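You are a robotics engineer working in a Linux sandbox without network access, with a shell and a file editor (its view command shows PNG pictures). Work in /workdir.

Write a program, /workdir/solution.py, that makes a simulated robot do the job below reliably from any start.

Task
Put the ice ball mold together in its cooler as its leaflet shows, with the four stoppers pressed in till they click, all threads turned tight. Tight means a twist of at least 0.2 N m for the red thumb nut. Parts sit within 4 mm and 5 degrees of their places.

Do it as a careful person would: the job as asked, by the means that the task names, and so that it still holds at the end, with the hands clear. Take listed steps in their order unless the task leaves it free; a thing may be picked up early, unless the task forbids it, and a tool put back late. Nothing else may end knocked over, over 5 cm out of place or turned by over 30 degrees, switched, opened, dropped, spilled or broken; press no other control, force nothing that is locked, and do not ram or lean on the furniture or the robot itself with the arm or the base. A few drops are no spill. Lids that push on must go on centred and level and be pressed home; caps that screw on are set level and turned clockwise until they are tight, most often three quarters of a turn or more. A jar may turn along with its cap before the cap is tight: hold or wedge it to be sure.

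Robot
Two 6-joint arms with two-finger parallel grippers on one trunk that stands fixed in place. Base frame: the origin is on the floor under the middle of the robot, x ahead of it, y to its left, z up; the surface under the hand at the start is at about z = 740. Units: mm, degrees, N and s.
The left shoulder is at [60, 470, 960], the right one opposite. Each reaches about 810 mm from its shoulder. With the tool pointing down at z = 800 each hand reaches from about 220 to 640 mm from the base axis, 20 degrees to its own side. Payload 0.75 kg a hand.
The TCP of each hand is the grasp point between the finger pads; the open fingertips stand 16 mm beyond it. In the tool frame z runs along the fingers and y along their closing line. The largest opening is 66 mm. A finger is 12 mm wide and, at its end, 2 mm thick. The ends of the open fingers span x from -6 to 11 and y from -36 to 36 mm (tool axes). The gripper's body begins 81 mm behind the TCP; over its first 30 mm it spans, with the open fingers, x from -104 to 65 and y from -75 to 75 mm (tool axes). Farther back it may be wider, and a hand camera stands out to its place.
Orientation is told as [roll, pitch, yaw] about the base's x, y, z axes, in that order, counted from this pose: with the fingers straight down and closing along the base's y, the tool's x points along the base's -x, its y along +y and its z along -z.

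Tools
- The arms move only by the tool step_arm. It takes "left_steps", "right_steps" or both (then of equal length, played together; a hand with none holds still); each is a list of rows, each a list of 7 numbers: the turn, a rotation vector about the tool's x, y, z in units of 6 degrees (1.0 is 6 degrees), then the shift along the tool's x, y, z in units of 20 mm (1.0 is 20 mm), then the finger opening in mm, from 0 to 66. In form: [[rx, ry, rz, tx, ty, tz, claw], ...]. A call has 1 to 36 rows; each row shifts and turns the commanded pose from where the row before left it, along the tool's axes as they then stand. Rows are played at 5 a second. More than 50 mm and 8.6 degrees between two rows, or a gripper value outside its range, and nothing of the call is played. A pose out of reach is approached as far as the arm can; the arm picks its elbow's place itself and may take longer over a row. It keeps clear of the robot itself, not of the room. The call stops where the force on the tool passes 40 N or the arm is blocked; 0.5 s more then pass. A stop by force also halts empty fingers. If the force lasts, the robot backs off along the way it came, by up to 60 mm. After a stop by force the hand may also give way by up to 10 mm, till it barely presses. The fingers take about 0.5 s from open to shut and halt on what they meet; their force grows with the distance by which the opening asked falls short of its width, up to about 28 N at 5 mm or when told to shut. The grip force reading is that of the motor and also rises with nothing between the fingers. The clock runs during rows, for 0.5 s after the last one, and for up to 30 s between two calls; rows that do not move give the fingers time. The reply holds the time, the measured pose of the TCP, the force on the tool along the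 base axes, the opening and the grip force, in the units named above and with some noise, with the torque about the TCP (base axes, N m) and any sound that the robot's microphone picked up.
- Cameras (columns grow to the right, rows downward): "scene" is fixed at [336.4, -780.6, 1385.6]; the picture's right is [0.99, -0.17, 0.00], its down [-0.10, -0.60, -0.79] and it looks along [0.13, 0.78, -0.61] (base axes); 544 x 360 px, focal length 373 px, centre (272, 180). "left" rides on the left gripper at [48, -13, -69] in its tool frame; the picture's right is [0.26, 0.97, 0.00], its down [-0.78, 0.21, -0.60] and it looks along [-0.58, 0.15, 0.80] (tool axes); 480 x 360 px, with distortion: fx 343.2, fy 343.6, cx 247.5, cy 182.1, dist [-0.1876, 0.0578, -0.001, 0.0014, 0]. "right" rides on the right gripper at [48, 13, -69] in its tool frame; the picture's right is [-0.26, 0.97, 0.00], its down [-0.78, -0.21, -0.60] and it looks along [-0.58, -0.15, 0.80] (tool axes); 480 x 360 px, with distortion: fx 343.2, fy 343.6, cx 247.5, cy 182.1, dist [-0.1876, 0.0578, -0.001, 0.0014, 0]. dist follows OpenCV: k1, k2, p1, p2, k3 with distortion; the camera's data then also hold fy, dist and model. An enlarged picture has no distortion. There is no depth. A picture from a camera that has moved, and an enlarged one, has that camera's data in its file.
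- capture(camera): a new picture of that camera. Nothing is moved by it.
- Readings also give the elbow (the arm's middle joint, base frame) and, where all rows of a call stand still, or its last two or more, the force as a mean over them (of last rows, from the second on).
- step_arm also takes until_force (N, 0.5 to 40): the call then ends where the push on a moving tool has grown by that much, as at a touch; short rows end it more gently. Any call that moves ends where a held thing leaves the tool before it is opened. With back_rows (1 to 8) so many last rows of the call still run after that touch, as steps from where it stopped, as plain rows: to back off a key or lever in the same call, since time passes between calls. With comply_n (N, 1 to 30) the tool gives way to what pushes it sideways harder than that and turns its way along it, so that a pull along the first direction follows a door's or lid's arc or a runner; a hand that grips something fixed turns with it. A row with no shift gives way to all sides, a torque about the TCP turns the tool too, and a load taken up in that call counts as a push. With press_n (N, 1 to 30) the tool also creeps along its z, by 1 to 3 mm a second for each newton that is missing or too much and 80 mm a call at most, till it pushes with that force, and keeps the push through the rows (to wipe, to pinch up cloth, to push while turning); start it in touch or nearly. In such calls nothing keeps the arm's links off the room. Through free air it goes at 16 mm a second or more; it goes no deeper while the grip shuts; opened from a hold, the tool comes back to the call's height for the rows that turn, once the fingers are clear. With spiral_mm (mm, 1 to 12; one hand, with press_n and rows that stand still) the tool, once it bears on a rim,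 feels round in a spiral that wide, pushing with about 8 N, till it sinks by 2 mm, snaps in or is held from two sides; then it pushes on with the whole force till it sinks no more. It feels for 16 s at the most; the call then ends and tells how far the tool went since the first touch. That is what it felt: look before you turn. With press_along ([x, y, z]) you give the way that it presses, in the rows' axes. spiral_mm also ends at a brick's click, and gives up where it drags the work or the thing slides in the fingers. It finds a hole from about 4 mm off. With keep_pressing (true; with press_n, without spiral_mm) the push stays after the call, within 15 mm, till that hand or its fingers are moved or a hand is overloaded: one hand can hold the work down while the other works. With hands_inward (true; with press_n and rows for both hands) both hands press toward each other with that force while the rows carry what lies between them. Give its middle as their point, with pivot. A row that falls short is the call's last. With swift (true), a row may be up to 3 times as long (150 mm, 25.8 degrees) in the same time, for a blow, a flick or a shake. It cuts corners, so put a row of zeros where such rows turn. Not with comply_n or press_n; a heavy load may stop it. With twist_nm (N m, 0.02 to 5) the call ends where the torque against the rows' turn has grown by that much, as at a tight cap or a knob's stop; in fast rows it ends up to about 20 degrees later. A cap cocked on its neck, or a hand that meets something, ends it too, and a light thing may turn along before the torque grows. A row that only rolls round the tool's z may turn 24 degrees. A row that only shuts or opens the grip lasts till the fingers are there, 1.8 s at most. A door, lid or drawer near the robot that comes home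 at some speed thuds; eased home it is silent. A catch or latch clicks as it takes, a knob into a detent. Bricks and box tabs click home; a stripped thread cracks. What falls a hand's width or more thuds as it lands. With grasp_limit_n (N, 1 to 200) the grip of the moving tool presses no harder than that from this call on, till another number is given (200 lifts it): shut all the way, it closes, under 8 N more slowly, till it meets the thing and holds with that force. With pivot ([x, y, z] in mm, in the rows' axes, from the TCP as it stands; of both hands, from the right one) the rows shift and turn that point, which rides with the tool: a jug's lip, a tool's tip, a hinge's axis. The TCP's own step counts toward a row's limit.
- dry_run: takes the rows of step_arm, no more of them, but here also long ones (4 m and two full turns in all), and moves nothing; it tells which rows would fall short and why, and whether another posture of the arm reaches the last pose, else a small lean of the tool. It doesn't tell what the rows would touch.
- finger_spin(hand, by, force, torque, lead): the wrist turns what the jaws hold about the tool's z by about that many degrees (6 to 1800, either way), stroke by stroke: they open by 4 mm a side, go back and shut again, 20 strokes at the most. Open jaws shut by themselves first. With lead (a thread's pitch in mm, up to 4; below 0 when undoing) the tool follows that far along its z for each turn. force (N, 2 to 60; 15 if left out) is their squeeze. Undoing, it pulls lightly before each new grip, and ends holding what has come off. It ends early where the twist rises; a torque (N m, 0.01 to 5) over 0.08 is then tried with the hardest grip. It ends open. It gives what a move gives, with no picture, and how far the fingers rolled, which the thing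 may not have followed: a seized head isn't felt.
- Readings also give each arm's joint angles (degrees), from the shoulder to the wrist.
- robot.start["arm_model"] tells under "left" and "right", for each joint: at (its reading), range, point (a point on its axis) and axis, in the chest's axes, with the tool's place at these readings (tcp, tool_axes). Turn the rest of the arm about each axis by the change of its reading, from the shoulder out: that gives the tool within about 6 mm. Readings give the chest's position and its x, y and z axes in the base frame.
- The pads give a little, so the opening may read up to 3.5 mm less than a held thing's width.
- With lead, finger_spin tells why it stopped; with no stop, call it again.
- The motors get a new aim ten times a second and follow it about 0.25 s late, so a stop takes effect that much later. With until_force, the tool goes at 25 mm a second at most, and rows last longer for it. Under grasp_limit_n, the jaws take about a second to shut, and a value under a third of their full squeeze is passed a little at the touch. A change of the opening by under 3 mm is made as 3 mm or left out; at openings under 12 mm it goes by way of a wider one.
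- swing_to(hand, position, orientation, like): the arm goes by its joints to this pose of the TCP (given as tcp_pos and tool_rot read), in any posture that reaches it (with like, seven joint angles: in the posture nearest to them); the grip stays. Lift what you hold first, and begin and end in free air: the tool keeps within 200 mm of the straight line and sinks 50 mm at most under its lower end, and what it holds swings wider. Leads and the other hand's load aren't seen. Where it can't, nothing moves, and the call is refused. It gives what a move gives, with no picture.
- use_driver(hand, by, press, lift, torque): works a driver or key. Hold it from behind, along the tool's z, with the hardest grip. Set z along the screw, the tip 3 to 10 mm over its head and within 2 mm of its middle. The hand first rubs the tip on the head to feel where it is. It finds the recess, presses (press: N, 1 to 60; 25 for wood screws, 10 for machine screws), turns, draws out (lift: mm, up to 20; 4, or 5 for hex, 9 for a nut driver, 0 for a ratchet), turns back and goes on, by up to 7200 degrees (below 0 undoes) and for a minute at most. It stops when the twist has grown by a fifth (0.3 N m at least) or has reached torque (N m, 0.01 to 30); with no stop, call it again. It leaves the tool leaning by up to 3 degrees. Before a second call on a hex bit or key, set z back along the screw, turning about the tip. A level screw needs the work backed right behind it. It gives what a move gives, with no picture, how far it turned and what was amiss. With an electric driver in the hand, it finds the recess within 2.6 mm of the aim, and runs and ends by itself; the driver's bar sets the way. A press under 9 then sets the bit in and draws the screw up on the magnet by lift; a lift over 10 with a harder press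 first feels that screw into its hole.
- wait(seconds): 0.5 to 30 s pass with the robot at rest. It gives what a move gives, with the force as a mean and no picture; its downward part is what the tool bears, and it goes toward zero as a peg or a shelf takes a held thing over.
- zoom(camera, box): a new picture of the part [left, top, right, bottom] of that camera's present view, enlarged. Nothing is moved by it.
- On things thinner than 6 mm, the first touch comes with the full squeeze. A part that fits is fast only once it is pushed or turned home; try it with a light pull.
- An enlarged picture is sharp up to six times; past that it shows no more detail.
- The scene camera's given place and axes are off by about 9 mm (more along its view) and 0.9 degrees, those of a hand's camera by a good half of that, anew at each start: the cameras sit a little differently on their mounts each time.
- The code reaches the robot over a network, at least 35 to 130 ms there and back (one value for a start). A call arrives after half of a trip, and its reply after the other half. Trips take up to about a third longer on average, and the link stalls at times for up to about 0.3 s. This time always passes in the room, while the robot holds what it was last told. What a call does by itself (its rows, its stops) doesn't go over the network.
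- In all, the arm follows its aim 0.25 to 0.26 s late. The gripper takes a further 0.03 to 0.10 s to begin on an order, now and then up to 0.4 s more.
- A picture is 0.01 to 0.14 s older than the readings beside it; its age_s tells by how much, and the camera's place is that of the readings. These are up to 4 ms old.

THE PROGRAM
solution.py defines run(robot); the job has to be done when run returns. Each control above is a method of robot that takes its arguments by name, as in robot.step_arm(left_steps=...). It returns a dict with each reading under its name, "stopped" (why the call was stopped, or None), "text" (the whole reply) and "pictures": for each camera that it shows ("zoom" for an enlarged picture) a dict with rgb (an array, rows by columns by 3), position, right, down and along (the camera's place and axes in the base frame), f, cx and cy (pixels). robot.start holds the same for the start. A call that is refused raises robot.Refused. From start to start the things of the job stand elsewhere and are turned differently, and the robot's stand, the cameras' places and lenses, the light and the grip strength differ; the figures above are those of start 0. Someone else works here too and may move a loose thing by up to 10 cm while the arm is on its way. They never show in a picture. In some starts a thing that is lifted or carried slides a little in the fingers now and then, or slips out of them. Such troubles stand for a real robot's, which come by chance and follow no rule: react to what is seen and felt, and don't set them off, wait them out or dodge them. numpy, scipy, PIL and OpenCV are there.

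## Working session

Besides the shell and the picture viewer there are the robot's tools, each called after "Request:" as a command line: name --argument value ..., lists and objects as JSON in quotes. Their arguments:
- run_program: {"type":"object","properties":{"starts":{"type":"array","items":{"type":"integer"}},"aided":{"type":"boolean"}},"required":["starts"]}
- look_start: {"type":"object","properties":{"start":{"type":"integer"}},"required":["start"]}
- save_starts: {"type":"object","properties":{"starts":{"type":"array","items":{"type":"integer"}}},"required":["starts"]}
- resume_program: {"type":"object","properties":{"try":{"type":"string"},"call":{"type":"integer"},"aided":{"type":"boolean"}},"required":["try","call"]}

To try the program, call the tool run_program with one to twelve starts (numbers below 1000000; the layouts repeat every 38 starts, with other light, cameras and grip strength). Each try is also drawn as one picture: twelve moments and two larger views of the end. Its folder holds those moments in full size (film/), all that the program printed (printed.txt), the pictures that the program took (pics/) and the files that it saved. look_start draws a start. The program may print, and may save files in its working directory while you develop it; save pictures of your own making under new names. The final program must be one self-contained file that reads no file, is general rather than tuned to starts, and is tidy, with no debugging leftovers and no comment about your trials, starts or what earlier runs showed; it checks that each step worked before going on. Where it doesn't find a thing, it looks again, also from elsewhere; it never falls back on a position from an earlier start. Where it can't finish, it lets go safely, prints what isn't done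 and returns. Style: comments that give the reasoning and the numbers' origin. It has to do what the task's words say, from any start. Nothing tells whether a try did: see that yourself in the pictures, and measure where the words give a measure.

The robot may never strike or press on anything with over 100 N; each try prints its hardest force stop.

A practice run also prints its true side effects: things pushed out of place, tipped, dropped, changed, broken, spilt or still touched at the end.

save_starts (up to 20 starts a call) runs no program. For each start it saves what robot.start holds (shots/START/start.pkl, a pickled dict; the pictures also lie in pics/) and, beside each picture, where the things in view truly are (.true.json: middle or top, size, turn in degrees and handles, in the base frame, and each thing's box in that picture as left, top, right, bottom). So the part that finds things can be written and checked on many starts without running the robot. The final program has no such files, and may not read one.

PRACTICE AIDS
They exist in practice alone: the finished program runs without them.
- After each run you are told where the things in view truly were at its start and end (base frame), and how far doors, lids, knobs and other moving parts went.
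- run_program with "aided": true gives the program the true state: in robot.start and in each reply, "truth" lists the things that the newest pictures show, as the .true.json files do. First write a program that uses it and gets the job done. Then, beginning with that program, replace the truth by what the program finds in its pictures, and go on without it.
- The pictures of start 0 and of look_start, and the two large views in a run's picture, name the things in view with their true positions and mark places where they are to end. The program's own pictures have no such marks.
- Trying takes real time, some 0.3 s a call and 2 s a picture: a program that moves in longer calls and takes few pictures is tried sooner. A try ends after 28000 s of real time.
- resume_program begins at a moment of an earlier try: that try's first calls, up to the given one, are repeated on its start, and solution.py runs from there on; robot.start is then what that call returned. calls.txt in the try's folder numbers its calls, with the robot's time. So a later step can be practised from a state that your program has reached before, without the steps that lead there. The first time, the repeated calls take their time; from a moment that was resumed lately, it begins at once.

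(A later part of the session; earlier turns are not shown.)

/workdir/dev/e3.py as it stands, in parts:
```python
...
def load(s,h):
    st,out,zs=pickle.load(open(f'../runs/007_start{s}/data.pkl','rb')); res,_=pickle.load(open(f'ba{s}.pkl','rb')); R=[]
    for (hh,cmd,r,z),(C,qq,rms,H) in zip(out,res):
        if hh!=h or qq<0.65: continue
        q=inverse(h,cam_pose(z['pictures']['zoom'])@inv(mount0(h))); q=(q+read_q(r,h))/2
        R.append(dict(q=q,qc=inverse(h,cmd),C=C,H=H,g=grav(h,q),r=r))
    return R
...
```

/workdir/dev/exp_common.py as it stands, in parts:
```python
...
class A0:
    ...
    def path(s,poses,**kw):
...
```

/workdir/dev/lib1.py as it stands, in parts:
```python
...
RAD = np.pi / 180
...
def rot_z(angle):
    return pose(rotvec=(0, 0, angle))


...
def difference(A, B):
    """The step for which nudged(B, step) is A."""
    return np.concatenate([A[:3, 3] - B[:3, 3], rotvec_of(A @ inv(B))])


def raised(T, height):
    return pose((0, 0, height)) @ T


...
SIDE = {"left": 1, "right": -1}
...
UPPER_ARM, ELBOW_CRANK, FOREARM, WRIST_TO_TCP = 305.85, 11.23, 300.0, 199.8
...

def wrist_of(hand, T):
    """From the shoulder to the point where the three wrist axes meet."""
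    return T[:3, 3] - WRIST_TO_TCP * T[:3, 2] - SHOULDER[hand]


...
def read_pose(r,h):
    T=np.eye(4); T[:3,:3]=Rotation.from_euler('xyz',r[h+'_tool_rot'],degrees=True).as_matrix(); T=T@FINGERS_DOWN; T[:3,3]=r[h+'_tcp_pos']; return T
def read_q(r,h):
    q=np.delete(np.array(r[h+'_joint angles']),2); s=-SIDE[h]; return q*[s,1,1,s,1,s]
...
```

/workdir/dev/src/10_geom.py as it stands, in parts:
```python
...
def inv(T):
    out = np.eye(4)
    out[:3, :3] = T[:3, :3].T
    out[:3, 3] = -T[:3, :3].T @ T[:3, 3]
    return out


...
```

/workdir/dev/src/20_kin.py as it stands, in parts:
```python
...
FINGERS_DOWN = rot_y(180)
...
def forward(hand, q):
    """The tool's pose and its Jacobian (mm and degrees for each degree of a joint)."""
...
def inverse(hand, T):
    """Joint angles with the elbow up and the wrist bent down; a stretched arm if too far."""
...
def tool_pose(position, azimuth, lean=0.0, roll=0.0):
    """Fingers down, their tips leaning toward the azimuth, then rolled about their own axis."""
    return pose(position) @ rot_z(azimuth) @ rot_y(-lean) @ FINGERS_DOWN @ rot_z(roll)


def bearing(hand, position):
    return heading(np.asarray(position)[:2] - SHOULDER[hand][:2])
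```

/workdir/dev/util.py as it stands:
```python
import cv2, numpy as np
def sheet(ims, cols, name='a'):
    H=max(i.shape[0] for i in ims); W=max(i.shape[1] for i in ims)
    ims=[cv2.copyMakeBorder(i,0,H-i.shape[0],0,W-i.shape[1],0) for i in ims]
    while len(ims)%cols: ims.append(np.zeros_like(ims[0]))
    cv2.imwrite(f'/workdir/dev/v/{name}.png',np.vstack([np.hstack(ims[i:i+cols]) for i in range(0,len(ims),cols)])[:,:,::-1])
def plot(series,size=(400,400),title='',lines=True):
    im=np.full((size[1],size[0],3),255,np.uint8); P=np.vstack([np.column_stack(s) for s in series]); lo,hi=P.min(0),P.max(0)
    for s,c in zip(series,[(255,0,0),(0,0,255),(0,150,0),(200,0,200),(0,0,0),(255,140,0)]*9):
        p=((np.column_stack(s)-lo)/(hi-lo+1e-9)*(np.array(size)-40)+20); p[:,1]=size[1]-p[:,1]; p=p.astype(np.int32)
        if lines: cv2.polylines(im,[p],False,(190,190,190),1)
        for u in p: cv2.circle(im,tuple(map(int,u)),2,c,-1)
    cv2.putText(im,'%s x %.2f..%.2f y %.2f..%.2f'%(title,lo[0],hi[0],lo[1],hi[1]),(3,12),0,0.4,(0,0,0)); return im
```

View /workdir/dev/v/a.png

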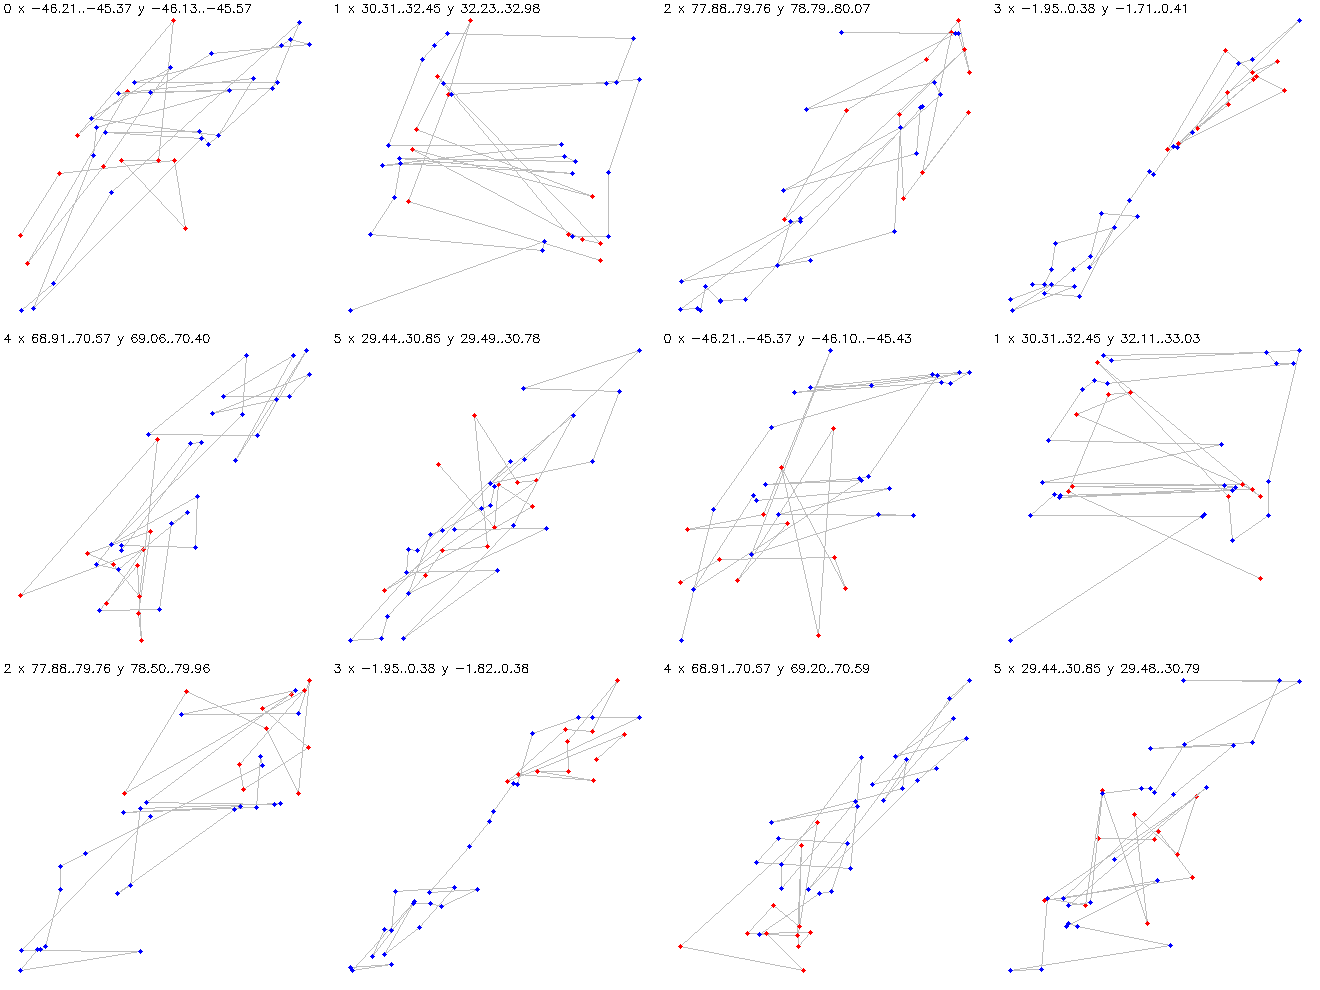

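```bash
cd /workdir/dev; cat > x1.py <<'E'
def run(robot):
    rng=np.random.default_rng(1); out=[]; h='left'; a=A0(robot,h); db=np.array([0.12,0.6,0.37,0.14,0.16,0.2])
    def log(tag,r): out.append((tag,inverse(h,a.cmd),{k:v for k,v in r.items() if k not in('truth','pictures')}))
    def joints(tag,qs,rest=0): log(tag,a.path([forward(h,q)[0] for q in qs],rest=rest))
    p=(400,120,880); T=tool_pose(p,bearing(h,p),0,30)
    r=robot.swing_to(hand=h,position=list(map(float,p)),orientation=list(map(float,Rotation.from_matrix((T@inv(FINGERS_DOWN))[:3,:3]).as_euler('xyz',degrees=True))))
    a.cmd=T; q=inverse(h,T)
    for j,st in ((0,0.03),(1,0.08),(2,0.06),(4,0.05),(5,0.05)):
        for k in range(75):
            q=q+np.eye(6)[j]*st*(-1 if 20<=k<50 else 1); joints(j,[q])
    for k in range(75):
        q=q+np.array([.03,.08,.06,.05,.05,.05])*(-1 if 20<=k<50 else 1); joints(6,[q])
    for k in range(16):
        joints(7,[q-2,q-2,q-1,q],rest=1)
    for k in range(16):
        joints(8,[q-2,q-2]+[q-x for x in (1.5,1.1,.8,.6,.4,.25,.15,.07,0)],rest=1)
    pickle.dump(out,open('data.pkl','wb'))
E
cat src/10_geom.py src/20_kin.py exp_common.py x1.py > ../solution.py
```

```text
(no output)
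```

Request:
run_program --starts '[1]'

```text
start 1: the program ran to its end; ended at 469 s after 483 calls; force stops 0; side effects: none; picture: runs/009_start1/film.png
truly, at the start (base frame, mm): mold cooler middle [427.0, 87.0, 768.0], turned -89.0 degrees; water pan middle [386.0, -117.0, 763.0], turned -89.0 degrees; mold carrier middle [550.0, -114.0, 789.0], turned -89.0 degrees; blue mold cup middle [388.0, 430.0, 766.0], turned -89.0 degrees; white mold dome middle [468.0, 431.0, 770.0], turned -89.0 degrees; blue mold cup middle [389.0, 363.0, 766.0], turned -89.0 degrees; white mold dome middle [469.0, 364.0, 770.0], turned -89.0 degrees; blue mold cup middle [390.0, 296.0, 766.0], turned -89.0 degrees; white mold dome middle [470.0, 297.0, 770.0], turned -89.0 degrees; blue mold cup middle [392.0, 229.0, 766.0], turned -89.0 degrees; white mold dome middle [472.0, 230.0, 770.0], turned -89.0 degrees; clamp plate middle [369.0, -307.0, 761.0], turned -89.0 degrees; cooler hood middle [541.0, -304.0, 808.0], turned -89.0 degrees; orange stopper middle [548.0, 444.0, 761.0], turned -89.0 degrees; orange stopper middle [549.0, 402.0, 761.0], turned -89.0 degrees; orange stopper middle [549.0, 360.0, 761.0], turned -89.0 degrees
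truly, at the end (base frame, mm): mold cooler middle [337.0, 61.0, 768.0], turned -91.0 degrees; water pan middle [386.0, -117.0, 763.0], turned -89.0 degrees; mold carrier middle [550.0, -114.0, 789.0], turned -89.0 degrees; blue mold cup middle [388.0, 430.0, 766.0], turned -89.0 degrees; white mold dome middle [468.0, 431.0, 770.0], turned -89.0 degrees; blue mold cup middle [389.0, 363.0, 766.0], turned -89.0 degrees; white mold dome middle [469.0, 364.0, 770.0], turned -89.0 degrees; blue mold cup middle [390.0, 296.0, 766.0], turned -89.0 degrees; white mold dome middle [470.0, 297.0, 770.0], turned -89.0 degrees; blue mold cup middle [392.0, 229.0, 766.0], turned -89.0 degrees; white mold dome middle [472.0, 230.0, 770.0], turned -89.0 degrees; clamp plate middle [369.0, -307.0, 761.0], turned -89.0 degrees; cooler hood middle [541.0, -304.0, 808.0], turned -89.0 degrees; orange stopper middle [548.0, 444.0, 761.0], turned -89.0 degrees; orange stopper middle [549.0, 402.0, 761.0], turned -89.0 degrees; orange stopper middle [549.0, 360.0, 761.0], turned -89.0 degrees
```

```bash
cd /workdir/dev; export OMP_NUM_THREADS=1 OPENBLAS_NUM_THREADS=1; cat > t.py <<'E'
from lib1 import *
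from util import *
def q_of(r,h='left'):
    q=read_q(r,h); T,J=forward(h,q); w=np.array([1/.1]*3+[1/.05]*3)**2
    return q+np.linalg.solve(J.T@(J*w[:,None])+np.eye(6)/0.03**2,J.T@(w*difference(read_pose(r,h),T)))
ims=[]
out=pickle.load(open(f'../runs/009_start1/data.pkl','rb')); tag=np.array([o[0] for o in out])
A=np.array([o[1] for o in out]); Q=np.array([q_of(o[2]) for o in out])
for j in (0,1,2,4,5): ims.append(plot([(A[tag==j,j],Q[tag==j,j])],(330,300),str(j))); print(j,np.ptp(Q[tag==j],axis=0))
for j in range(6): ims.append(plot([(A[tag==6,j],Q[tag==6,j])],(330,300),'all%d'%j))
for t in (7,8): print(t,(A-Q)[tag==t].mean(0),Q[tag==t].std(0),np.std([o[2]['left_tcp_pos'] for o in out if o[0]==t],0))
print(np.diff([o[2]['t'] for o in out])[:20])
sheet(ims,4)
E
python t.py
```

```text
0 [0.37 0.55 0.78 0.04 0.49 0.3 ]
1 [0.2  1.37 0.39 0.19 0.69 0.23]
2 [0.05 0.43 1.91 0.21 0.9  0.12]
4 [0.07 0.04 0.4  0.3  1.06 0.2 ]
5 [0.04 0.03 0.08 0.11 0.35 0.53]
7 [ 0.33 -0.16 -0.68  0.06  0.66  0.23] [0.13 0.14 0.27 0.12 0.24 0.21] [1.05 0.59 1.1 ]
8 [ 0.36 -0.43 -0.44  0.08  0.7  -0.03] [0.1  0.18 0.22 0.14 0.19 0.18] [1.03 0.65 0.73]
[0.8 0.8 0.9 0.9 0.8 0.8 0.9 0.8 0.9 0.8 0.9 0.8 0.9 0.8 0.9 0.8 0.9 0.8 0.9 0.8]
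```

View /workdir/dev/v/a.png

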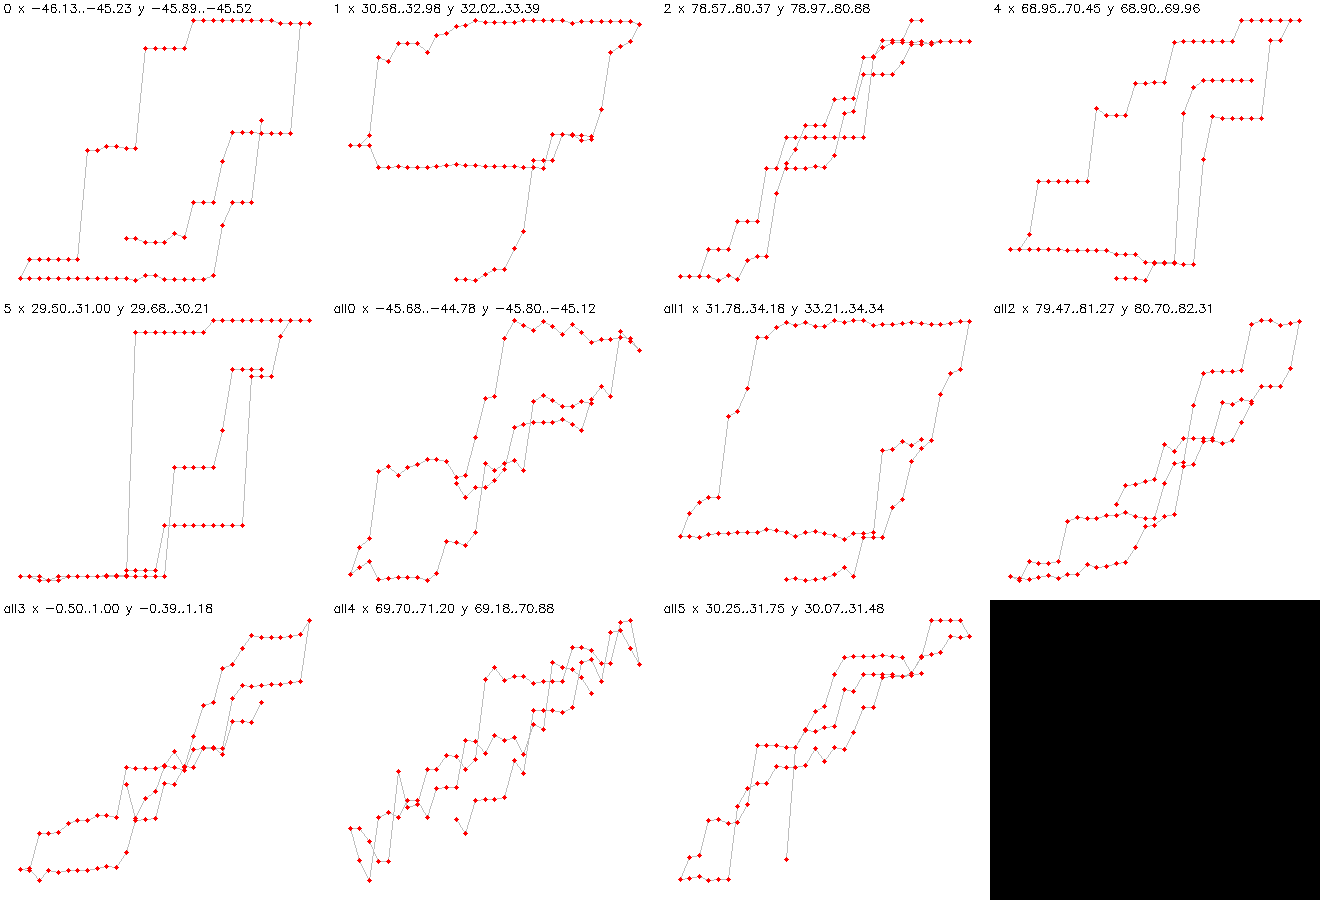

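```bash
cd /workdir/dev; cat > x1.py <<'E'
def run(robot):
    out=[]; h='left'; a=A0(robot,h)
    def log(tag,r): out.append((tag,{k:v for k,v in r.items() if k not in('truth','pictures')}))
    p=(400,220,900); T=tool_pose(p,0,0,0)
    robot.swing_to(hand=h,position=list(map(float,p)),orientation=[0,0,0]); Z=[0,0,0,0,0,0,66]
    def row(i,v): r=list(Z); r[i]=v; return r
    for tag,f in (('wait',None),('zero',lambda k:[Z]),('tinyz',lambda k:[row(5,0.001*(-1)**k)]),('tinyz0',lambda k:[row(5,0.001*(-1)**k),Z,Z]),('roll',lambda k:[row(2,0.01*(-1)**k)]),('z',lambda k:[row(5,-.5),Z,row(5,.25),row(5,.25)]),('z0',lambda k:[row(5,-.5),Z,row(5,.25),row(5,.25),Z,Z,Z]),('zlong',lambda k:[row(5,-.5),Z]+[row(5,.05)]*10)):
        for k in range(12):
            if f: robot.step_arm(left_steps=f(k))
            log(tag,robot.wait(seconds=1))
    pickle.dump(out,open('data.pkl','wb'))
E
cat src/10_geom.py src/20_kin.py exp_common.py x1.py > ../solution.py
```

```text
(no output)
```

Request:
run_program --starts '[1]'

```text
start 1: the program ran to its end; ended at 283 s after 181 calls; force stops 0; side effects: none; picture: runs/010_start1/film.png
truly, at the start (base frame, mm): mold cooler middle [427.0, 87.0, 768.0], turned -89.0 degrees; water pan middle [386.0, -117.0, 763.0], turned -89.0 degrees; mold carrier middle [550.0, -114.0, 789.0], turned -89.0 degrees; blue mold cup middle [388.0, 430.0, 766.0], turned -89.0 degrees; white mold dome middle [468.0, 431.0, 770.0], turned -89.0 degrees; blue mold cup middle [389.0, 363.0, 766.0], turned -89.0 degrees; white mold dome middle [469.0, 364.0, 770.0], turned -89.0 degrees; blue mold cup middle [390.0, 296.0, 766.0], turned -89.0 degrees; white mold dome middle [470.0, 297.0, 770.0], turned -89.0 degrees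; blue mold cup middle [392.0, 229.0, 766.0], turned -89.0 degrees; white mold dome middle [472.0, 230.0, 770.0], turned -89.0 degrees; clamp plate middle [369.0, -307.0, 761.0], turned -89.0 degrees; cooler hood middle [541.0, -304.0, 808.0], turned -89.0 degrees; orange stopper middle [548.0, 444.0, 761.0], turned -89.0 degrees; orange stopper middle [549.0, 402.0, 761.0], turned -89.0 degrees; orange stopper middle [549.0, 360.0, 761.0], turned -89.0 degrees
truly, at the end (base frame, mm): mold cooler middle [427.0, 87.0, 768.0], turned -89.0 degrees; water pan middle [386.0, -117.0, 763.0], turned -89.0 degrees; mold carrier middle [550.0, -114.0, 789.0], turned -89.0 degrees; blue mold cup middle [388.0, 430.0, 766.0], turned -89.0 degrees; white mold dome middle [468.0, 431.0, 770.0], turned -89.0 degrees; blue mold cup middle [389.0, 363.0, 766.0], turned -89.0 degrees; white mold dome middle [469.0, 364.0, 770.0], turned -89.0 degrees; blue mold cup middle [390.0, 296.0, 766.0], turned -89.0 degrees; white mold dome middle [470.0, 297.0, 770.0], turned -89.0 degrees; blue mold cup middle [392.0, 229.0, 766.0], turned -89.0 degrees; white mold dome middle [472.0, 230.0, 770.0], turned -89.0 degrees; clamp plate middle [369.0, -307.0, 761.0], turned -89.0 degrees; cooler hood middle [541.0, -304.0, 808.0], turned -89.0 degrees; orange stopper middle [548.0, 444.0, 761.0], turned -89.0 degrees; orange stopper middle [549.0, 402.0, 761.0], turned -89.0 degrees; orange stopper middle [549.0, 360.0, 761.0], turned -89.0 degrees
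```

```bash
cd /workdir/dev; export OMP_NUM_THREADS=1 OPENBLAS_NUM_THREADS=1; cat > t.py <<'E'
from lib1 import *
out=pickle.load(open(f'../runs/010_start1/data.pkl','rb'))
for t in dict.fromkeys(o[0] for o in out):
    X=np.array([np.r_[r['left_tcp_pos'],r['left_tool_rot'],r['left_mean force'],r['left_ft_torque']] for g,r in out if g==t]); print(t,'mean',X.mean(0),'\n   sd',X.std(0))
    if t in('zero','tinyz'): print(X[:8])
E
python t.py
```

```text
wait mean [399.08 221.2  898.46   0.     0.2   -0.3    0.66  -0.35   4.19   0.15   0.2   -0.02] 
   sd [0.04 0.   0.05 0.   0.   0.   0.14 0.15 0.17 0.02 0.02 0.02]
zero mean [399.   221.28 898.4    0.     0.2   -0.3    0.64  -0.31   4.16   0.15   0.21  -0.02] 
   sd [0.   0.04 0.   0.   0.   0.   0.11 0.1  0.17 0.02 0.02 0.02]
[[399.   221.2  898.4    0.     0.2   -0.3    0.53  -0.21   4.28   0.17   0.24  -0.05]
 [399.   221.2  898.4    0.     0.2   -0.3    0.49  -0.19   4.55   0.15   0.21  -0.01]
 [399.   221.3  898.4    0.     0.2   -0.3    0.76  -0.28   4.04   0.14   0.2   -0.01]
 [399.   221.3  898.4    0.     0.2   -0.3    0.59  -0.33   4.16   0.14   0.22  -0.03]
 [399.   221.3  898.4    0.     0.2   -0.3    0.84  -0.28   4.08   0.16   0.22   0.01]
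 [399.   221.3  898.4    0.     0.2   -0.3    0.78  -0.31   4.33   0.16   0.19  -0.05]
 [399.   221.3  898.4    0.     0.2   -0.3    0.75  -0.49   4.14   0.15   0.23   0.01]
 [399.   221.3  898.4    0.     0.2   -0.3    0.6   -0.28   4.07   0.13   0.17  -0.06]]
tinyz mean [399.   221.3  898.32   0.     0.2   -0.3    0.52  -0.17   4.09   0.15   0.19  -0.02] 
   sd [0.   0.   0.04 0.   0.   0.   0.11 0.14 0.12 0.02 0.02 0.02]
[[399.   221.3  898.4    0.     0.2   -0.3    0.59  -0.19   4.21   0.13   0.18  -0.03]
 [399.   221.3  898.4    0.     0.2   -0.3    0.59  -0.07   3.94   0.15   0.23  -0.02]
 [399.   221.3  898.3    0.     0.2   -0.3    0.7   -0.27   4.     0.11   0.18  -0.01]
 [399.   221.3  898.3    0.     0.2   -0.3    0.69   0.02   4.28   0.15   0.17   0.01]
 [399.   221.3  898.3    0.     0.2   -0.3    0.39  -0.07   3.96   0.13   0.17  -0.03]
 [399.   221.3  898.3    0.     0.2   -0.3    0.42  -0.2    4.17   0.14   0.23   0.  ]
 [399.   221.3  898.3    0.     0.2   -0.3    0.38  -0.41   4.09   0.18   0.2   -0.04]
 [399.   221.3  898.3    0.     0.2   -0.3    0.43  -0.05   4.12   0.14   0.21  -0.01]]
tinyz0 mean [398.97 221.3  898.26   0.     0.2   -0.3    0.53  -0.2    4.03   0.15   0.18  -0.02] 
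   sd [0.05 0.   0.05 0.   0.   0.   0.1  0.11 0.11 0.02 0.02 0.02]
roll mean [398.86 221.34 897.58   0.06   0.26  -0.28  -0.21   0.4    3.63   0.14   0.19  -0.01] 
   sd [0.05 0.05 0.52 0.05 0.05 0.04 1.16 0.72 0.31 0.02 0.01 0.02]
z mean [399.38 220.88 897.77   0.22   0.41  -0.18   0.98  -0.39   4.08   0.08   0.25   0.04] 
   sd [0.23 0.2  0.26 0.04 0.03 0.04 0.3  0.26 0.19 0.02 0.02 0.02]
z0 mean [398.82 220.85 897.38   0.28   0.48  -0.14   1.29  -0.77   3.67   0.08   0.24   0.03] 
   sd [0.34 0.25 0.42 0.04 0.04 0.05 0.71 0.56 0.25 0.02 0.01 0.02]
zlong mean [398.78 220.98 897.12   0.31   0.51  -0.12   1.14  -0.65   3.38   0.1    0.26   0.02] 
   sd [0.33 0.28 0.35 0.06 0.06 0.04 0.89 0.61 0.4  0.01 0.02 0.02]
```

```bash
cd /workdir/dev; sed -i "s/in('zero','tinyz')/in('roll','z0','zlong')/; s/X\[:8\]/X[:,:9]/" t.py; python t.py | tail -44; cat > t2.py <<'E'
from lib1 import *
out=pickle.load(open(f'../runs/009_start1/data.pkl','rb'))
for o in out[310:335]:
    r=o[2]; q=read_q(r,'left'); J=forward('left',q)[1]; J[:3]/=RAD*1000
    print(o[1]-q, J.T@np.r_[r['left_ft_force'],r['left_ft_torque']], r.get('left_mean force'))
E
python t2.py
```

```text
roll mean [398.86 221.34 897.58   0.06   0.26  -0.28  -0.21   0.4    3.63   0.14   0.19  -0.01] 
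   sd [0.05 0.05 0.52 0.05 0.05 0.04 1.16 0.72 0.31 0.02 0.01 0.02]
[[398.9  221.3  898.2    0.     0.2   -0.3    0.4   -0.12   4.02]
 [398.9  221.3  898.2    0.     0.2   -0.3    0.5    0.11   3.98]
 [398.9  221.3  898.2    0.     0.2   -0.3    0.44   0.04   4.1 ]
 [398.9  221.3  898.2    0.     0.2   -0.3    0.49  -0.15   3.85]
 [398.9  221.3  898.2    0.     0.2   -0.3    0.4   -0.14   4.  ]
 [398.8  221.4  897.2    0.1    0.3   -0.3   -1.59   1.2    3.21]
 [398.8  221.4  897.2    0.1    0.3   -0.3   -1.65   0.99   3.38]
 [398.8  221.4  897.2    0.1    0.3   -0.3   -1.22   1.33   3.4 ]
 [398.8  221.4  897.1    0.1    0.3   -0.3   -1.56   1.16   3.46]
 [398.8  221.4  897.1    0.1    0.3   -0.3   -1.55   1.4    3.36]
 [398.9  221.3  897.1    0.1    0.3   -0.2    1.24  -0.58   3.39]
 [398.9  221.3  897.1    0.1    0.3   -0.2    1.56  -0.42   3.46]]
z mean [399.38 220.88 897.77   0.22   0.41  -0.18   0.98  -0.39   4.08   0.08   0.25   0.04] 
   sd [0.23 0.2  0.26 0.04 0.03 0.04 0.3  0.26 0.19 0.02 0.02 0.02]
z0 mean [398.82 220.85 897.38   0.28   0.48  -0.14   1.29  -0.77   3.67   0.08   0.24   0.03] 
   sd [0.34 0.25 0.42 0.04 0.04 0.05 0.71 0.56 0.25 0.02 0.01 0.02]
[[398.9  220.8  897.1    0.2    0.4   -0.2    1.02  -0.7    3.89]
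 [398.6  220.9  897.1    0.3    0.5   -0.2    1.09  -0.82   3.5 ]
 [398.6  220.9  897.     0.3    0.5   -0.2    1.66  -1.08   3.71]
 [398.5  221.   897.     0.3    0.5   -0.2   -0.49   0.56   3.53]
 [398.4  221.2  896.8    0.3    0.5   -0.2    2.13  -0.98   3.52]
 [398.8  220.6  897.8    0.3    0.5   -0.1    1.43  -0.67   3.75]
 [399.7  220.3  898.1    0.2    0.4   -0.1    0.76  -0.19   4.32]
 [399.1  220.7  897.8    0.3    0.5   -0.1    1.44  -0.99   3.67]
 [399.1  220.7  897.9    0.3    0.5   -0.1    0.74  -0.32   3.72]
 [398.9  220.8  897.7    0.3    0.5   -0.1    1.68  -0.92   3.58]
 [398.6  221.2  897.1    0.3    0.5   -0.1    2.08  -1.62   3.28]
 [398.7  221.1  897.2    0.3    0.5   -0.1    1.96  -1.49   3.57]]
zlong mean [398.78 220.98 897.12   0.31   0.51  -0.12   1.14  -0.65   3.38   0.1    0.26   0.02] 
   sd [0.33 0.28 0.35 0.06 0.06 0.04 0.89 0.61 0.4  0.01 0.02 0.02]
[[398.4  221.3  897.2    0.4    0.6   -0.1   -0.04  -0.07   2.84]
 [398.8  221.   897.2    0.3    0.5   -0.1    1.69  -1.08   3.6 ]
 [398.7  221.1  896.9    0.3    0.5   -0.1    0.3   -0.04   3.33]
 [398.6  221.1  896.8    0.3    0.5   -0.1   -0.04   0.25   3.44]
 [399.5  220.4  897.8    0.2    0.4   -0.1    0.95  -0.55   4.05]
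 [399.2  220.6  897.8    0.3    0.5   -0.1    1.63  -0.73   3.62]
 [398.6  221.1  896.8    0.3    0.5   -0.1    2.25  -1.31   2.97]
 [398.5  221.2  897.3    0.4    0.6   -0.1    0.03  -0.06   2.91]
 [398.3  221.4  896.7    0.4    0.6   -0.1    2.6   -1.85   2.83]
 [398.8  221.   897.     0.3    0.5   -0.1    1.95  -1.2    3.48]
 [398.9  220.9  897.1    0.3    0.5   -0.2    1.48  -0.83   3.51]
 [399.1  220.7  896.9    0.2    0.4   -0.2    0.82  -0.28   3.97]]
[ 0.12 -0.62 -0.93 -0.1   0.3   0.75] [-0.06  0.27  0.28 -0.17  0.04 -0.03] None
[ 0.12 -0.62 -0.93 -0.1   0.3   0.8 ] [ 0.29  0.11  0.2  -0.04  0.03 -0.08] None
[ 0.12 -0.62 -0.93 -0.1   0.3   0.85] [ 0.33  0.15 -0.14  0.04 -0.26 -0.02] None
[ 0.12 -0.62 -1.03 -0.1   0.6   0.6 ] [ 0.1  -0.99 -2.58  0.06 -1.36 -0.  ] None
[ 0.12 -0.62 -1.03 -0.1   0.6   0.65] [-0.48 -0.88 -2.42 -0.14 -1.27  0.01] None
[ 0.12 -0.62 -1.03 -0.1   0.6   0.7 ] [ 0.01 -0.7  -2.58  0.05 -1.48 -0.01] None
[ 0.22 -0.62 -1.03 -0.2   0.6   0.65] [ 0.13  0.29  1.32 -0.09  0.7  -0.08] None
[ 0.12 -0.62 -1.03 -0.2   0.6   0.7 ] [ 0.17 -0.17 -0.91 -0.05 -0.81 -0.06] None
[ 0.12 -0.62 -1.03 -0.2   0.6   0.75] [-0.07 -0.29 -0.77 -0.16 -0.66 -0.05] None
[ 0.12 -0.62 -1.03 -0.2   0.6   0.8 ] [-0.29  0.28 -0.34 -0.24 -0.54 -0.07] None
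[ 0.12 -0.62 -1.03 -0.2   0.6   0.75] [ 0.23  0.13 -0.38  0.02 -0.52 -0.02] None
[ 0.12 -0.62 -1.03 -0.2   0.6   0.7 ] [ 0.08  0.16 -0.63 -0.11 -0.73 -0.06] None
[ 0.12 -0.62 -1.03 -0.2   0.6   0.65] [ 0.25  0.38 -0.21 -0.02 -0.51 -0.03] None
[ 0.12 -0.62 -1.03 -0.2   0.6   0.6 ] [ 0.02  0.02 -0.68 -0.11 -0.72 -0.08] None
[ 0.12 -0.62 -1.03 -0.2   0.6   0.55] [ 0.21  0.04 -0.66 -0.07 -0.7  -0.06] None
[ 0.12 -0.62 -1.03 -0.2   0.6   0.5 ] [-0.16  0.16 -0.57 -0.21 -0.67 -0.06] None
[ 0.12 -0.62 -1.03 -0.2   0.6   0.45] [-0.    0.02 -0.53 -0.19 -0.58 -0.08] None
[ 0.12 -0.62 -1.03 -0.2   0.6   0.4 ] [ 0.45 -0.17 -0.6   0.03 -0.55 -0.07] None
[ 0.12 -0.62 -1.03 -0.2   0.6   0.35] [-0.51  0.1  -0.61 -0.32 -0.68 -0.05] None
[ 0.12 -0.62 -1.03 -0.2   0.6   0.3 ] [ 0.26  0.27 -0.36 -0.   -0.56 -0.05] None
[ 0.12 -0.62 -1.03 -0.2   0.6   0.25] [-0.3   0.16 -0.91 -0.19 -0.93  0.02] None
[ 0.12 -0.62 -1.03 -0.2   0.6   0.2 ] [ 0.03 -0.24 -0.98 -0.04 -0.8   0.01] None
[ 0.12 -0.62 -1.03 -0.2   0.6   0.15] [ 0.33 -0.13 -1.01  0.06 -0.91 -0.02] None
[ 0.12 -0.62 -1.03 -0.2   0.6   0.1 ] [ 0.13 -0.11 -1.02 -0.05 -0.9  -0.01] None
[ 0.12 -0.62 -1.03 -0.2   0.6   0.05] [ 0.02 -0.12 -1.12 -0.06 -0.99 -0.04] None
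```

```bash
cd /workdir/dev; cat > x1.py <<'E'
def run(robot):
    out=[]; h='left'; a=A0(robot,h)
    def log(tag,r): out.append((tag,{k:v for k,v in r.items() if k not in('truth','pictures')}))
    robot.swing_to(hand='left',position=[500,470,900],orientation=[0,0,0]); Z=[0,0,0,0,0,0,66]
    robot.swing_to(hand='right',position=[500,-470,920],orientation=[0,0,0])
    def row(i,v): r=list(Z); r[i]=v/(6 if i<3 else 20); return r
    for (i,v),(i2,v2),n in (((5,.1),(2,.02),1),((5,.4),(2,.06),1),((3,.4),(2,.3),1),((4,.4),(2,2),1),((5,1.5),(2,15),1),((5,.4),(2,.06),7),((5,1.5),(2,2),7)):
        for k in range(30):
            robot.step_arm(left_steps=[row(i,v*(-1)**(k+m)) for m in range(n)],right_steps=[row(i2,v2*(-1)**(k+m)) for m in range(n)])
            log((i,v,i2,v2,n),robot.wait(seconds=0.5))
    pickle.dump(out,open('data.pkl','wb'))
E
cat src/10_geom.py src/20_kin.py exp_common.py x1.py > ../solution.py
```

```text
(no output)
```

Request:
run_program --starts '[1]'

```text
start 1: the program ran to its end; ended at 496 s after 422 calls; force stops 0; side effects: none; picture: runs/011_start1/film.png
truly, at the start (base frame, mm): mold cooler middle [427.0, 87.0, 768.0], turned -89.0 degrees; water pan middle [386.0, -117.0, 763.0], turned -89.0 degrees; mold carrier middle [550.0, -114.0, 789.0], turned -89.0 degrees; blue mold cup middle [388.0, 430.0, 766.0], turned -89.0 degrees; white mold dome middle [468.0, 431.0, 770.0], turned -89.0 degrees; blue mold cup middle [389.0, 363.0, 766.0], turned -89.0 degrees; white mold dome middle [469.0, 364.0, 770.0], turned -89.0 degrees; blue mold cup middle [390.0, 296.0, 766.0], turned -89.0 degrees; white mold dome middle [470.0, 297.0, 770.0], turned -89.0 degrees; blue mold cup middle [392.0, 229.0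, 766.0], turned -89.0 degrees; white mold dome middle [472.0, 230.0, 770.0], turned -89.0 degrees; clamp plate middle [369.0, -307.0, 761.0], turned -89.0 degrees; cooler hood middle [541.0, -304.0, 808.0], turned -89.0 degrees; orange stopper middle [548.0, 444.0, 761.0], turned -89.0 degrees; orange stopper middle [549.0, 402.0, 761.0], turned -89.0 degrees; orange stopper middle [549.0, 360.0, 761.0], turned -89.0 degrees
truly, at the end (base frame, mm): mold cooler middle [427.0, 87.0, 768.0], turned -89.0 degrees; water pan middle [386.0, -117.0, 763.0], turned -89.0 degrees; mold carrier middle [550.0, -114.0, 789.0], turned -89.0 degrees; blue mold cup middle [388.0, 430.0, 766.0], turned -89.0 degrees; white mold dome middle [468.0, 431.0, 770.0], turned -89.0 degrees; blue mold cup middle [389.0, 363.0, 766.0], turned -89.0 degrees; white mold dome middle [469.0, 364.0, 770.0], turned -89.0 degrees; blue mold cup middle [390.0, 296.0, 766.0], turned -89.0 degrees; white mold dome middle [470.0, 297.0, 770.0], turned -89.0 degrees; blue mold cup middle [392.0, 229.0, 766.0], turned -89.0 degrees; white mold dome middle [472.0, 230.0, 770.0], turned -89.0 degrees; clamp plate middle [369.0, -307.0, 761.0], turned -89.0 degrees; cooler hood middle [541.0, -304.0, 808.0], turned -89.0 degrees; orange stopper middle [548.0, 444.0, 761.0], turned -89.0 degrees; orange stopper middle [549.0, 402.0, 761.0], turned -89.0 degrees; orange stopper middle [549.0, 360.0, 761.0], turned -89.0 degrees
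```

```bash
cd /workdir/dev; export OMP_NUM_THREADS=1 OPENBLAS_NUM_THREADS=1; cat > t.py <<'E'
from lib1 import *; from util import *
out=pickle.load(open(f'../runs/011_start1/data.pkl','rb')); ims=[]
for key,c in (('_mean force',0),('_mean force',1),('_mean force',2),('_tcp_pos',0),('_tcp_pos',1),('_tcp_pos',2)):
  for h in SIDE:
    X=np.array([r[h+key][c] for g,r in out]); ims.append(plot([(np.arange(k,k+30),X[k:k+30]) for k in range(0,len(X),30)],(700,170),h+key+str(c)))
sheet(ims,2)
E
python t.py
```

```text
(no output)
```

View /workdir/dev/v/a.png

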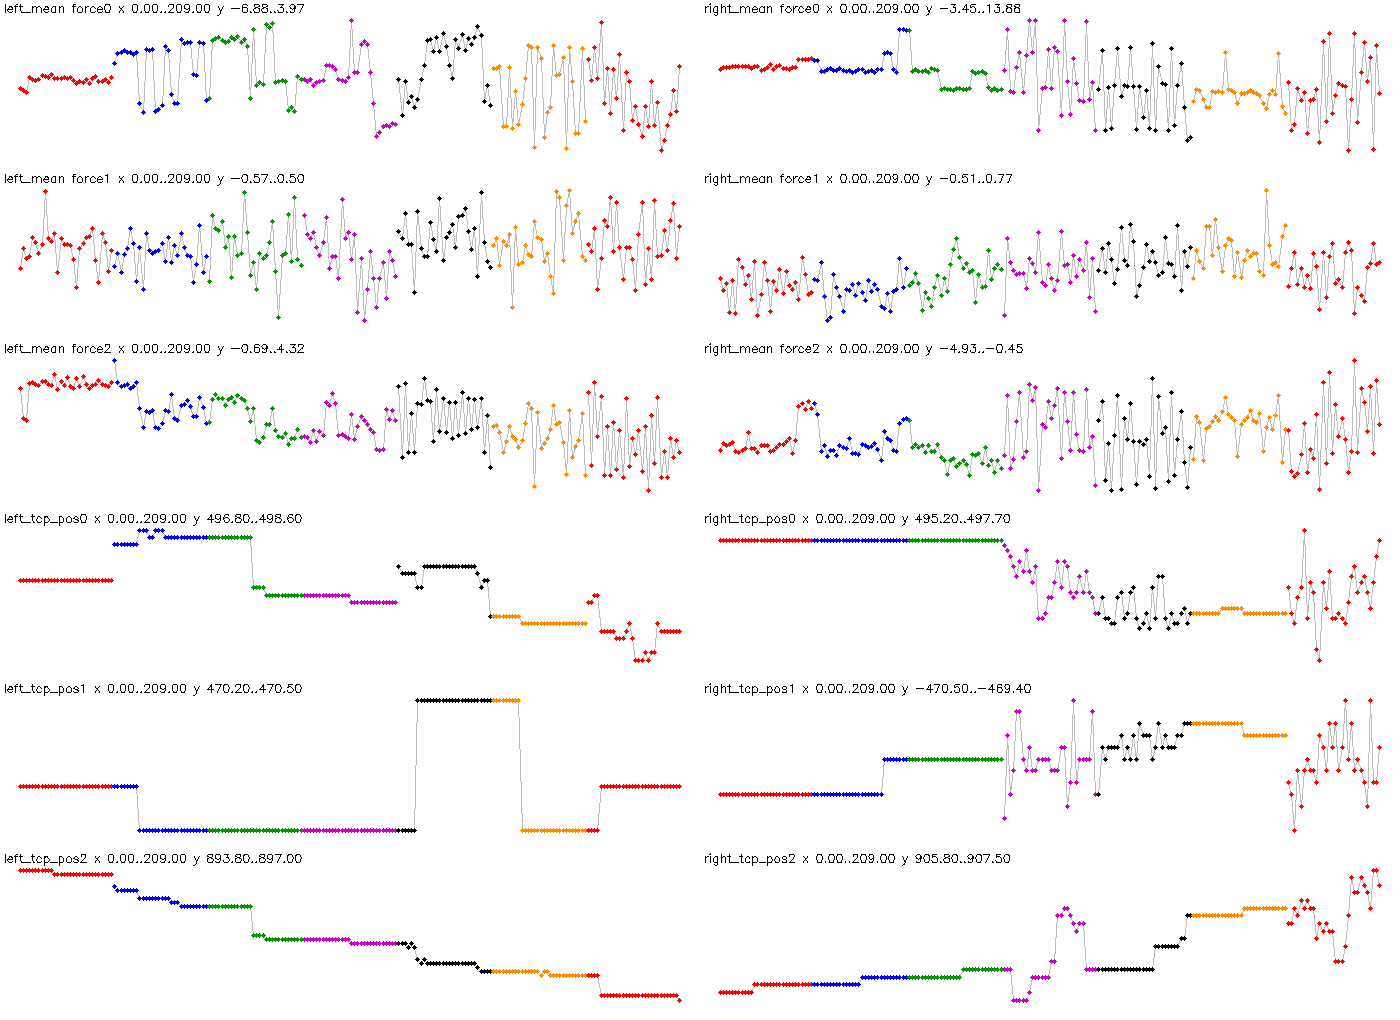

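```bash
cd /workdir/dev; python - <<'E'
s=open('src/10_geom.py').read()
s=s.replace('''def raised(T, height):''','''def carried(offset):
    """The matrix that retells a small step about one point as the step of a point at offset."""
    out = np.eye(6)
    out[:3, 3:] = np.cross(np.eye(3), offset).T * RAD
    return out


def turned(T):
    """The matrix that retells a small step in T's axes in the outer axes."""
    return np.kron(np.eye(2), T[:3, :3])


def raised(T, height):''')
open('src/10_geom.py','w').write(s)
s=open('src/20_kin.py').read()
s=s.replace('''def wrist_of(hand, T):''','''def weight_torques(q, T, J):
    """N m about each joint, with the arm's mass lumped at the elbow, the wrist and the TCP."""
    elbow = UPPER_ARM * np.sin((q[1] + ELBOW_CRANK) * RAD) * np.eye(6)[1]
    wrist = -(carried(-WRIST_TO_TCP * T[:3, 2]) @ J)[2] / RAD
    return 9.81e-3 * (0.8 * elbow + 0.82 * wrist - 0.36 * J[2] / RAD)


def wrist_of(hand, T):''')
open('src/20_kin.py','w').write(s)
E
cat src/10_geom.py src/20_kin.py src/30_shape.py exp_common.py fit0.py > lib1.py; cat > t.py <<'E'
from lib1 import *
ALL=pickle.load(open('kin.pkl','rb'))
for (s,h),R in ALL.items():
    Q=np.array([d['q'] for d in R]); A=np.array([d['qc'] for d in R]); S=np.sign(np.diff(Q,axis=0)); ok=np.abs(np.diff(Q,axis=0))>2
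    rows=[];y=[]
    for k in range(1,len(Q)):
        T,J=forward(h,Q[k]); g=weight_torques(Q[k],T,J)
        M=np.hstack([np.diag(g),np.diag(S[k-1]),np.diag(S[k-1]*np.abs(g)),np.linalg.solve(J,carried(T[:3,3]-[350,0,1000]))]); rows.append(M[ok[k-1]]); y.append((A[k]-Q[k])[ok[k-1]])
    M=np.vstack(rows); y=np.concatenate(y); x=np.linalg.solve(M.T@M+1e-3*np.eye(24),M.T@y); print(s,h[0],'sag',x[1:5],'db',x[6:12],'dbg',x[13:17],'rms',np.std(M@x-y).round(2))
E
python t.py
cat > x1.py <<'E'
def q_of(r,h='left'):
    q=read_q(r,h); T,J=forward(h,q); w=np.array([1/.1]*3+[1/.05]*3)**2
    return q+np.linalg.solve(J.T@(J*w[:,None])+np.eye(6)/0.03**2,J.T@(w*difference(read_pose(r,h),T)))
def run(robot):
    rng=np.random.default_rng(1); h='left'; a=A0(robot,h); out=[]
    r=robot.swing_to(hand=h,position=[400,220,900],orientation=[0,0,0]); a.cmd=tool_pose((400,220,900),0); q=q_of(r)
    bias=np.zeros(6)
    for trial in range(24):
        mode=trial%4
        p=np.array([400,120,880])+rng.uniform(-30,30,3); T=tool_pose(p,bearing(h,p),rng.uniform(0,20),30); E=[]
        for n,dz in enumerate([30,12,12,12,12,12,12,10.5,9,7.5,6,4.5,3,1.5,0]):
            G=raised(T,dz); qd=inverse(h,G); Tq,J=forward(h,q)
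            if mode>=2 and n>1:
                J=carried(20*Tq[:3,2])@J; w=1/np.array([.1,.1,.4,.3,.3,.3])**2; H=J.T@(J*w[:,None])
                base=inverse(h,Gp); qd=q+(qd-base)+np.linalg.solve(H+np.eye(6)/0.25**2,H@(base-q))
            g=weight_torques(qd,*forward(h,qd)); db=np.array([0.14,0.2,0.15,0.14,0.16,0.2])+0.07*np.abs(g)
            aim=qd-0.14*g+bias+db*np.tanh((qd-q)/(0.05 if mode%2==0 else 0.15))
            r=a.path([forward(h,aim)[0]],rest=1 if n<2 else 0); q=q_of(r); bias+=(0.5 if mode%2 else 0.3)*(qd-q); Gp=G
            Tq=forward(h,q)[0]; e=carried(20*Tq[:3,2])@difference(Tq,G); E.append(turned(rot_z(-q[0]))@e)
        out.append(E)
    E=np.array(out)
    for m in range(4):
        e=E[m::4]; print(m,'xy rms by step',np.sqrt((e[:,:,:2]**2).sum(2).mean(0))); print('   settle',np.sqrt((e[:,3:7]**2).mean((0,1))),'down',np.sqrt((e[:,7:]**2).mean((0,1))))
E
cat src/10_geom.py src/20_kin.py exp_common.py x1.py > ../solution.py
```

```text
1 l sag [-0.17 -0.16 -0.01 -1.1 ] db [ 0.11  0.12 -0.15  0.06  0.13  0.25] dbg [0.11 0.16 1.34 0.03] rms 0.22
1 r sag [-0.16 -0.09  0.58 -0.95] db [0.12 0.27 0.83 0.11 0.09 0.14] dbg [ 0.06 -0.16  1.28  0.  ] rms 0.22
34 l sag [-0.18 -0.09 -0.28 -0.37] db [0.18 0.28 0.52 0.18 0.21 0.25] dbg [ 0.07 -0.05  0.24 -0.19] rms 0.22
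34 r sag [-0.18 -0.14 -0.28 -0.34] db [0.06 0.13 0.38 0.11 0.16 0.23] dbg [ 0.1  -0.01  0.98  0.25] rms 0.22
0 l sag [-0.08 -0.19  7.14  3.31] db [0.14 0.57 2.4  0.27 0.74 0.41] dbg [ 0.1  -0.54  4.41 -2.78] rms 2.42
0 r sag [-0.16 -0.13 -0.55 -0.29] db [0.1  0.21 0.37 0.12 0.17 0.16] dbg [ 0.08  0.02 -0.24 -0.07] rms 0.28
8 l sag [-0.12 -0.09 -0.42  0.01] db [0.11 0.24 0.22 0.17 0.12 0.17] dbg [ 0.08  0.05 -0.51  0.19] rms 0.25
8 r sag [-0.14 -0.14 -0.96  0.42] db [0.12 0.17 0.66 0.09 0.14 0.22] dbg [ 0.08 -0.08 -0.06  1.09] rms 0.21
```

Request:
run_program --starts '[1]'

```text
start 1: the program ran to its end; ended at 325 s after 361 calls; force stops 0; side effects: none; picture: runs/012_start1/film.png
truly, at the start (base frame, mm): mold cooler middle [427.0, 87.0, 768.0], turned -89.0 degrees; water pan middle [386.0, -117.0, 763.0], turned -89.0 degrees; mold carrier middle [550.0, -114.0, 789.0], turned -89.0 degrees; blue mold cup middle [388.0, 430.0, 766.0], turned -89.0 degrees; white mold dome middle [468.0, 431.0, 770.0], turned -89.0 degrees; blue mold cup middle [389.0, 363.0, 766.0], turned -89.0 degrees; white mold dome middle [469.0, 364.0, 770.0], turned -89.0 degrees; blue mold cup middle [390.0, 296.0, 766.0], turned -89.0 degrees; white mold dome middle [470.0, 297.0, 770.0], turned -89.0 degrees; blue mold cup middle [392.0, 229.0, 766.0], turned -89.0 degrees; white mold dome middle [472.0, 230.0, 770.0], turned -89.0 degrees; clamp plate middle [369.0, -307.0, 761.0], turned -89.0 degrees; cooler hood middle [541.0, -304.0, 808.0], turned -89.0 degrees; orange stopper middle [548.0, 444.0, 761.0], turned -89.0 degrees; orange stopper middle [549.0, 402.0, 761.0], turned -89.0 degrees; orange stopper middle [549.0, 360.0, 761.0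], turned -89.0 degrees
truly, at the end (base frame, mm): mold cooler middle [427.0, 87.0, 768.0], turned -89.0 degrees; water pan middle [386.0, -117.0, 763.0], turned -89.0 degrees; mold carrier middle [550.0, -114.0, 789.0], turned -89.0 degrees; blue mold cup middle [388.0, 430.0, 766.0], turned -89.0 degrees; white mold dome middle [468.0, 431.0, 770.0], turned -89.0 degrees; blue mold cup middle [389.0, 363.0, 766.0], turned -89.0 degrees; white mold dome middle [469.0, 364.0, 770.0], turned -89.0 degrees; blue mold cup middle [390.0, 296.0, 766.0], turned -89.0 degrees; white mold dome middle [470.0, 297.0, 770.0], turned -89.0 degrees; blue mold cup middle [392.0, 229.0, 766.0], turned -89.0 degrees; white mold dome middle [472.0, 230.0, 770.0], turned -89.0 degrees; clamp plate middle [369.0, -307.0, 761.0], turned -89.0 degrees; cooler hood middle [541.0, -304.0, 808.0], turned -89.0 degrees; orange stopper middle [548.0, 444.0, 761.0], turned -89.0 degrees; orange stopper middle [549.0, 402.0, 761.0], turned -89.0 degrees; orange stopper middle [549.0, 360.0, 761.0], turned -89.0 degrees
0 xy rms by step [12.26  9.1   7.62  5.48  4.88  4.79  4.65  3.95  3.44  3.07  3.29  2.56  2.02  1.81  1.97]
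   settle [2.89 4.03 6.92 0.75 0.66 1.42] down [2.14 1.9  2.82 0.21 0.47 0.68]
1 xy rms by step [12.98 10.22  7.36  6.8   6.63  6.68  6.65  6.76  6.9   6.7   6.71  6.78  6.72  6.71  6.64]
   settle [0.83 6.64 5.5  0.27 0.42 1.38] down [1.13 6.64 6.13 0.24 0.4  1.26]
2 xy rms by step [19.91 15.29 11.26  9.64  8.48  8.41  8.12  8.13  8.2   7.83  7.88  7.7   7.98  7.75  7.76]
   settle [7.99 3.4  5.81 1.69 3.54 0.96] down [7.44 2.68 4.87 1.16 3.75 0.71]
3 xy rms by step [13.6  13.82 12.98 12.39 12.22 12.14 12.13 11.96 11.82 11.85 11.93 11.86 11.87 11.86 11.85]
   settle [ 1.98 12.06 13.07  1.32  5.57  1.97] down [ 1.4  11.79 16.59  1.23  5.6   1.81]
```

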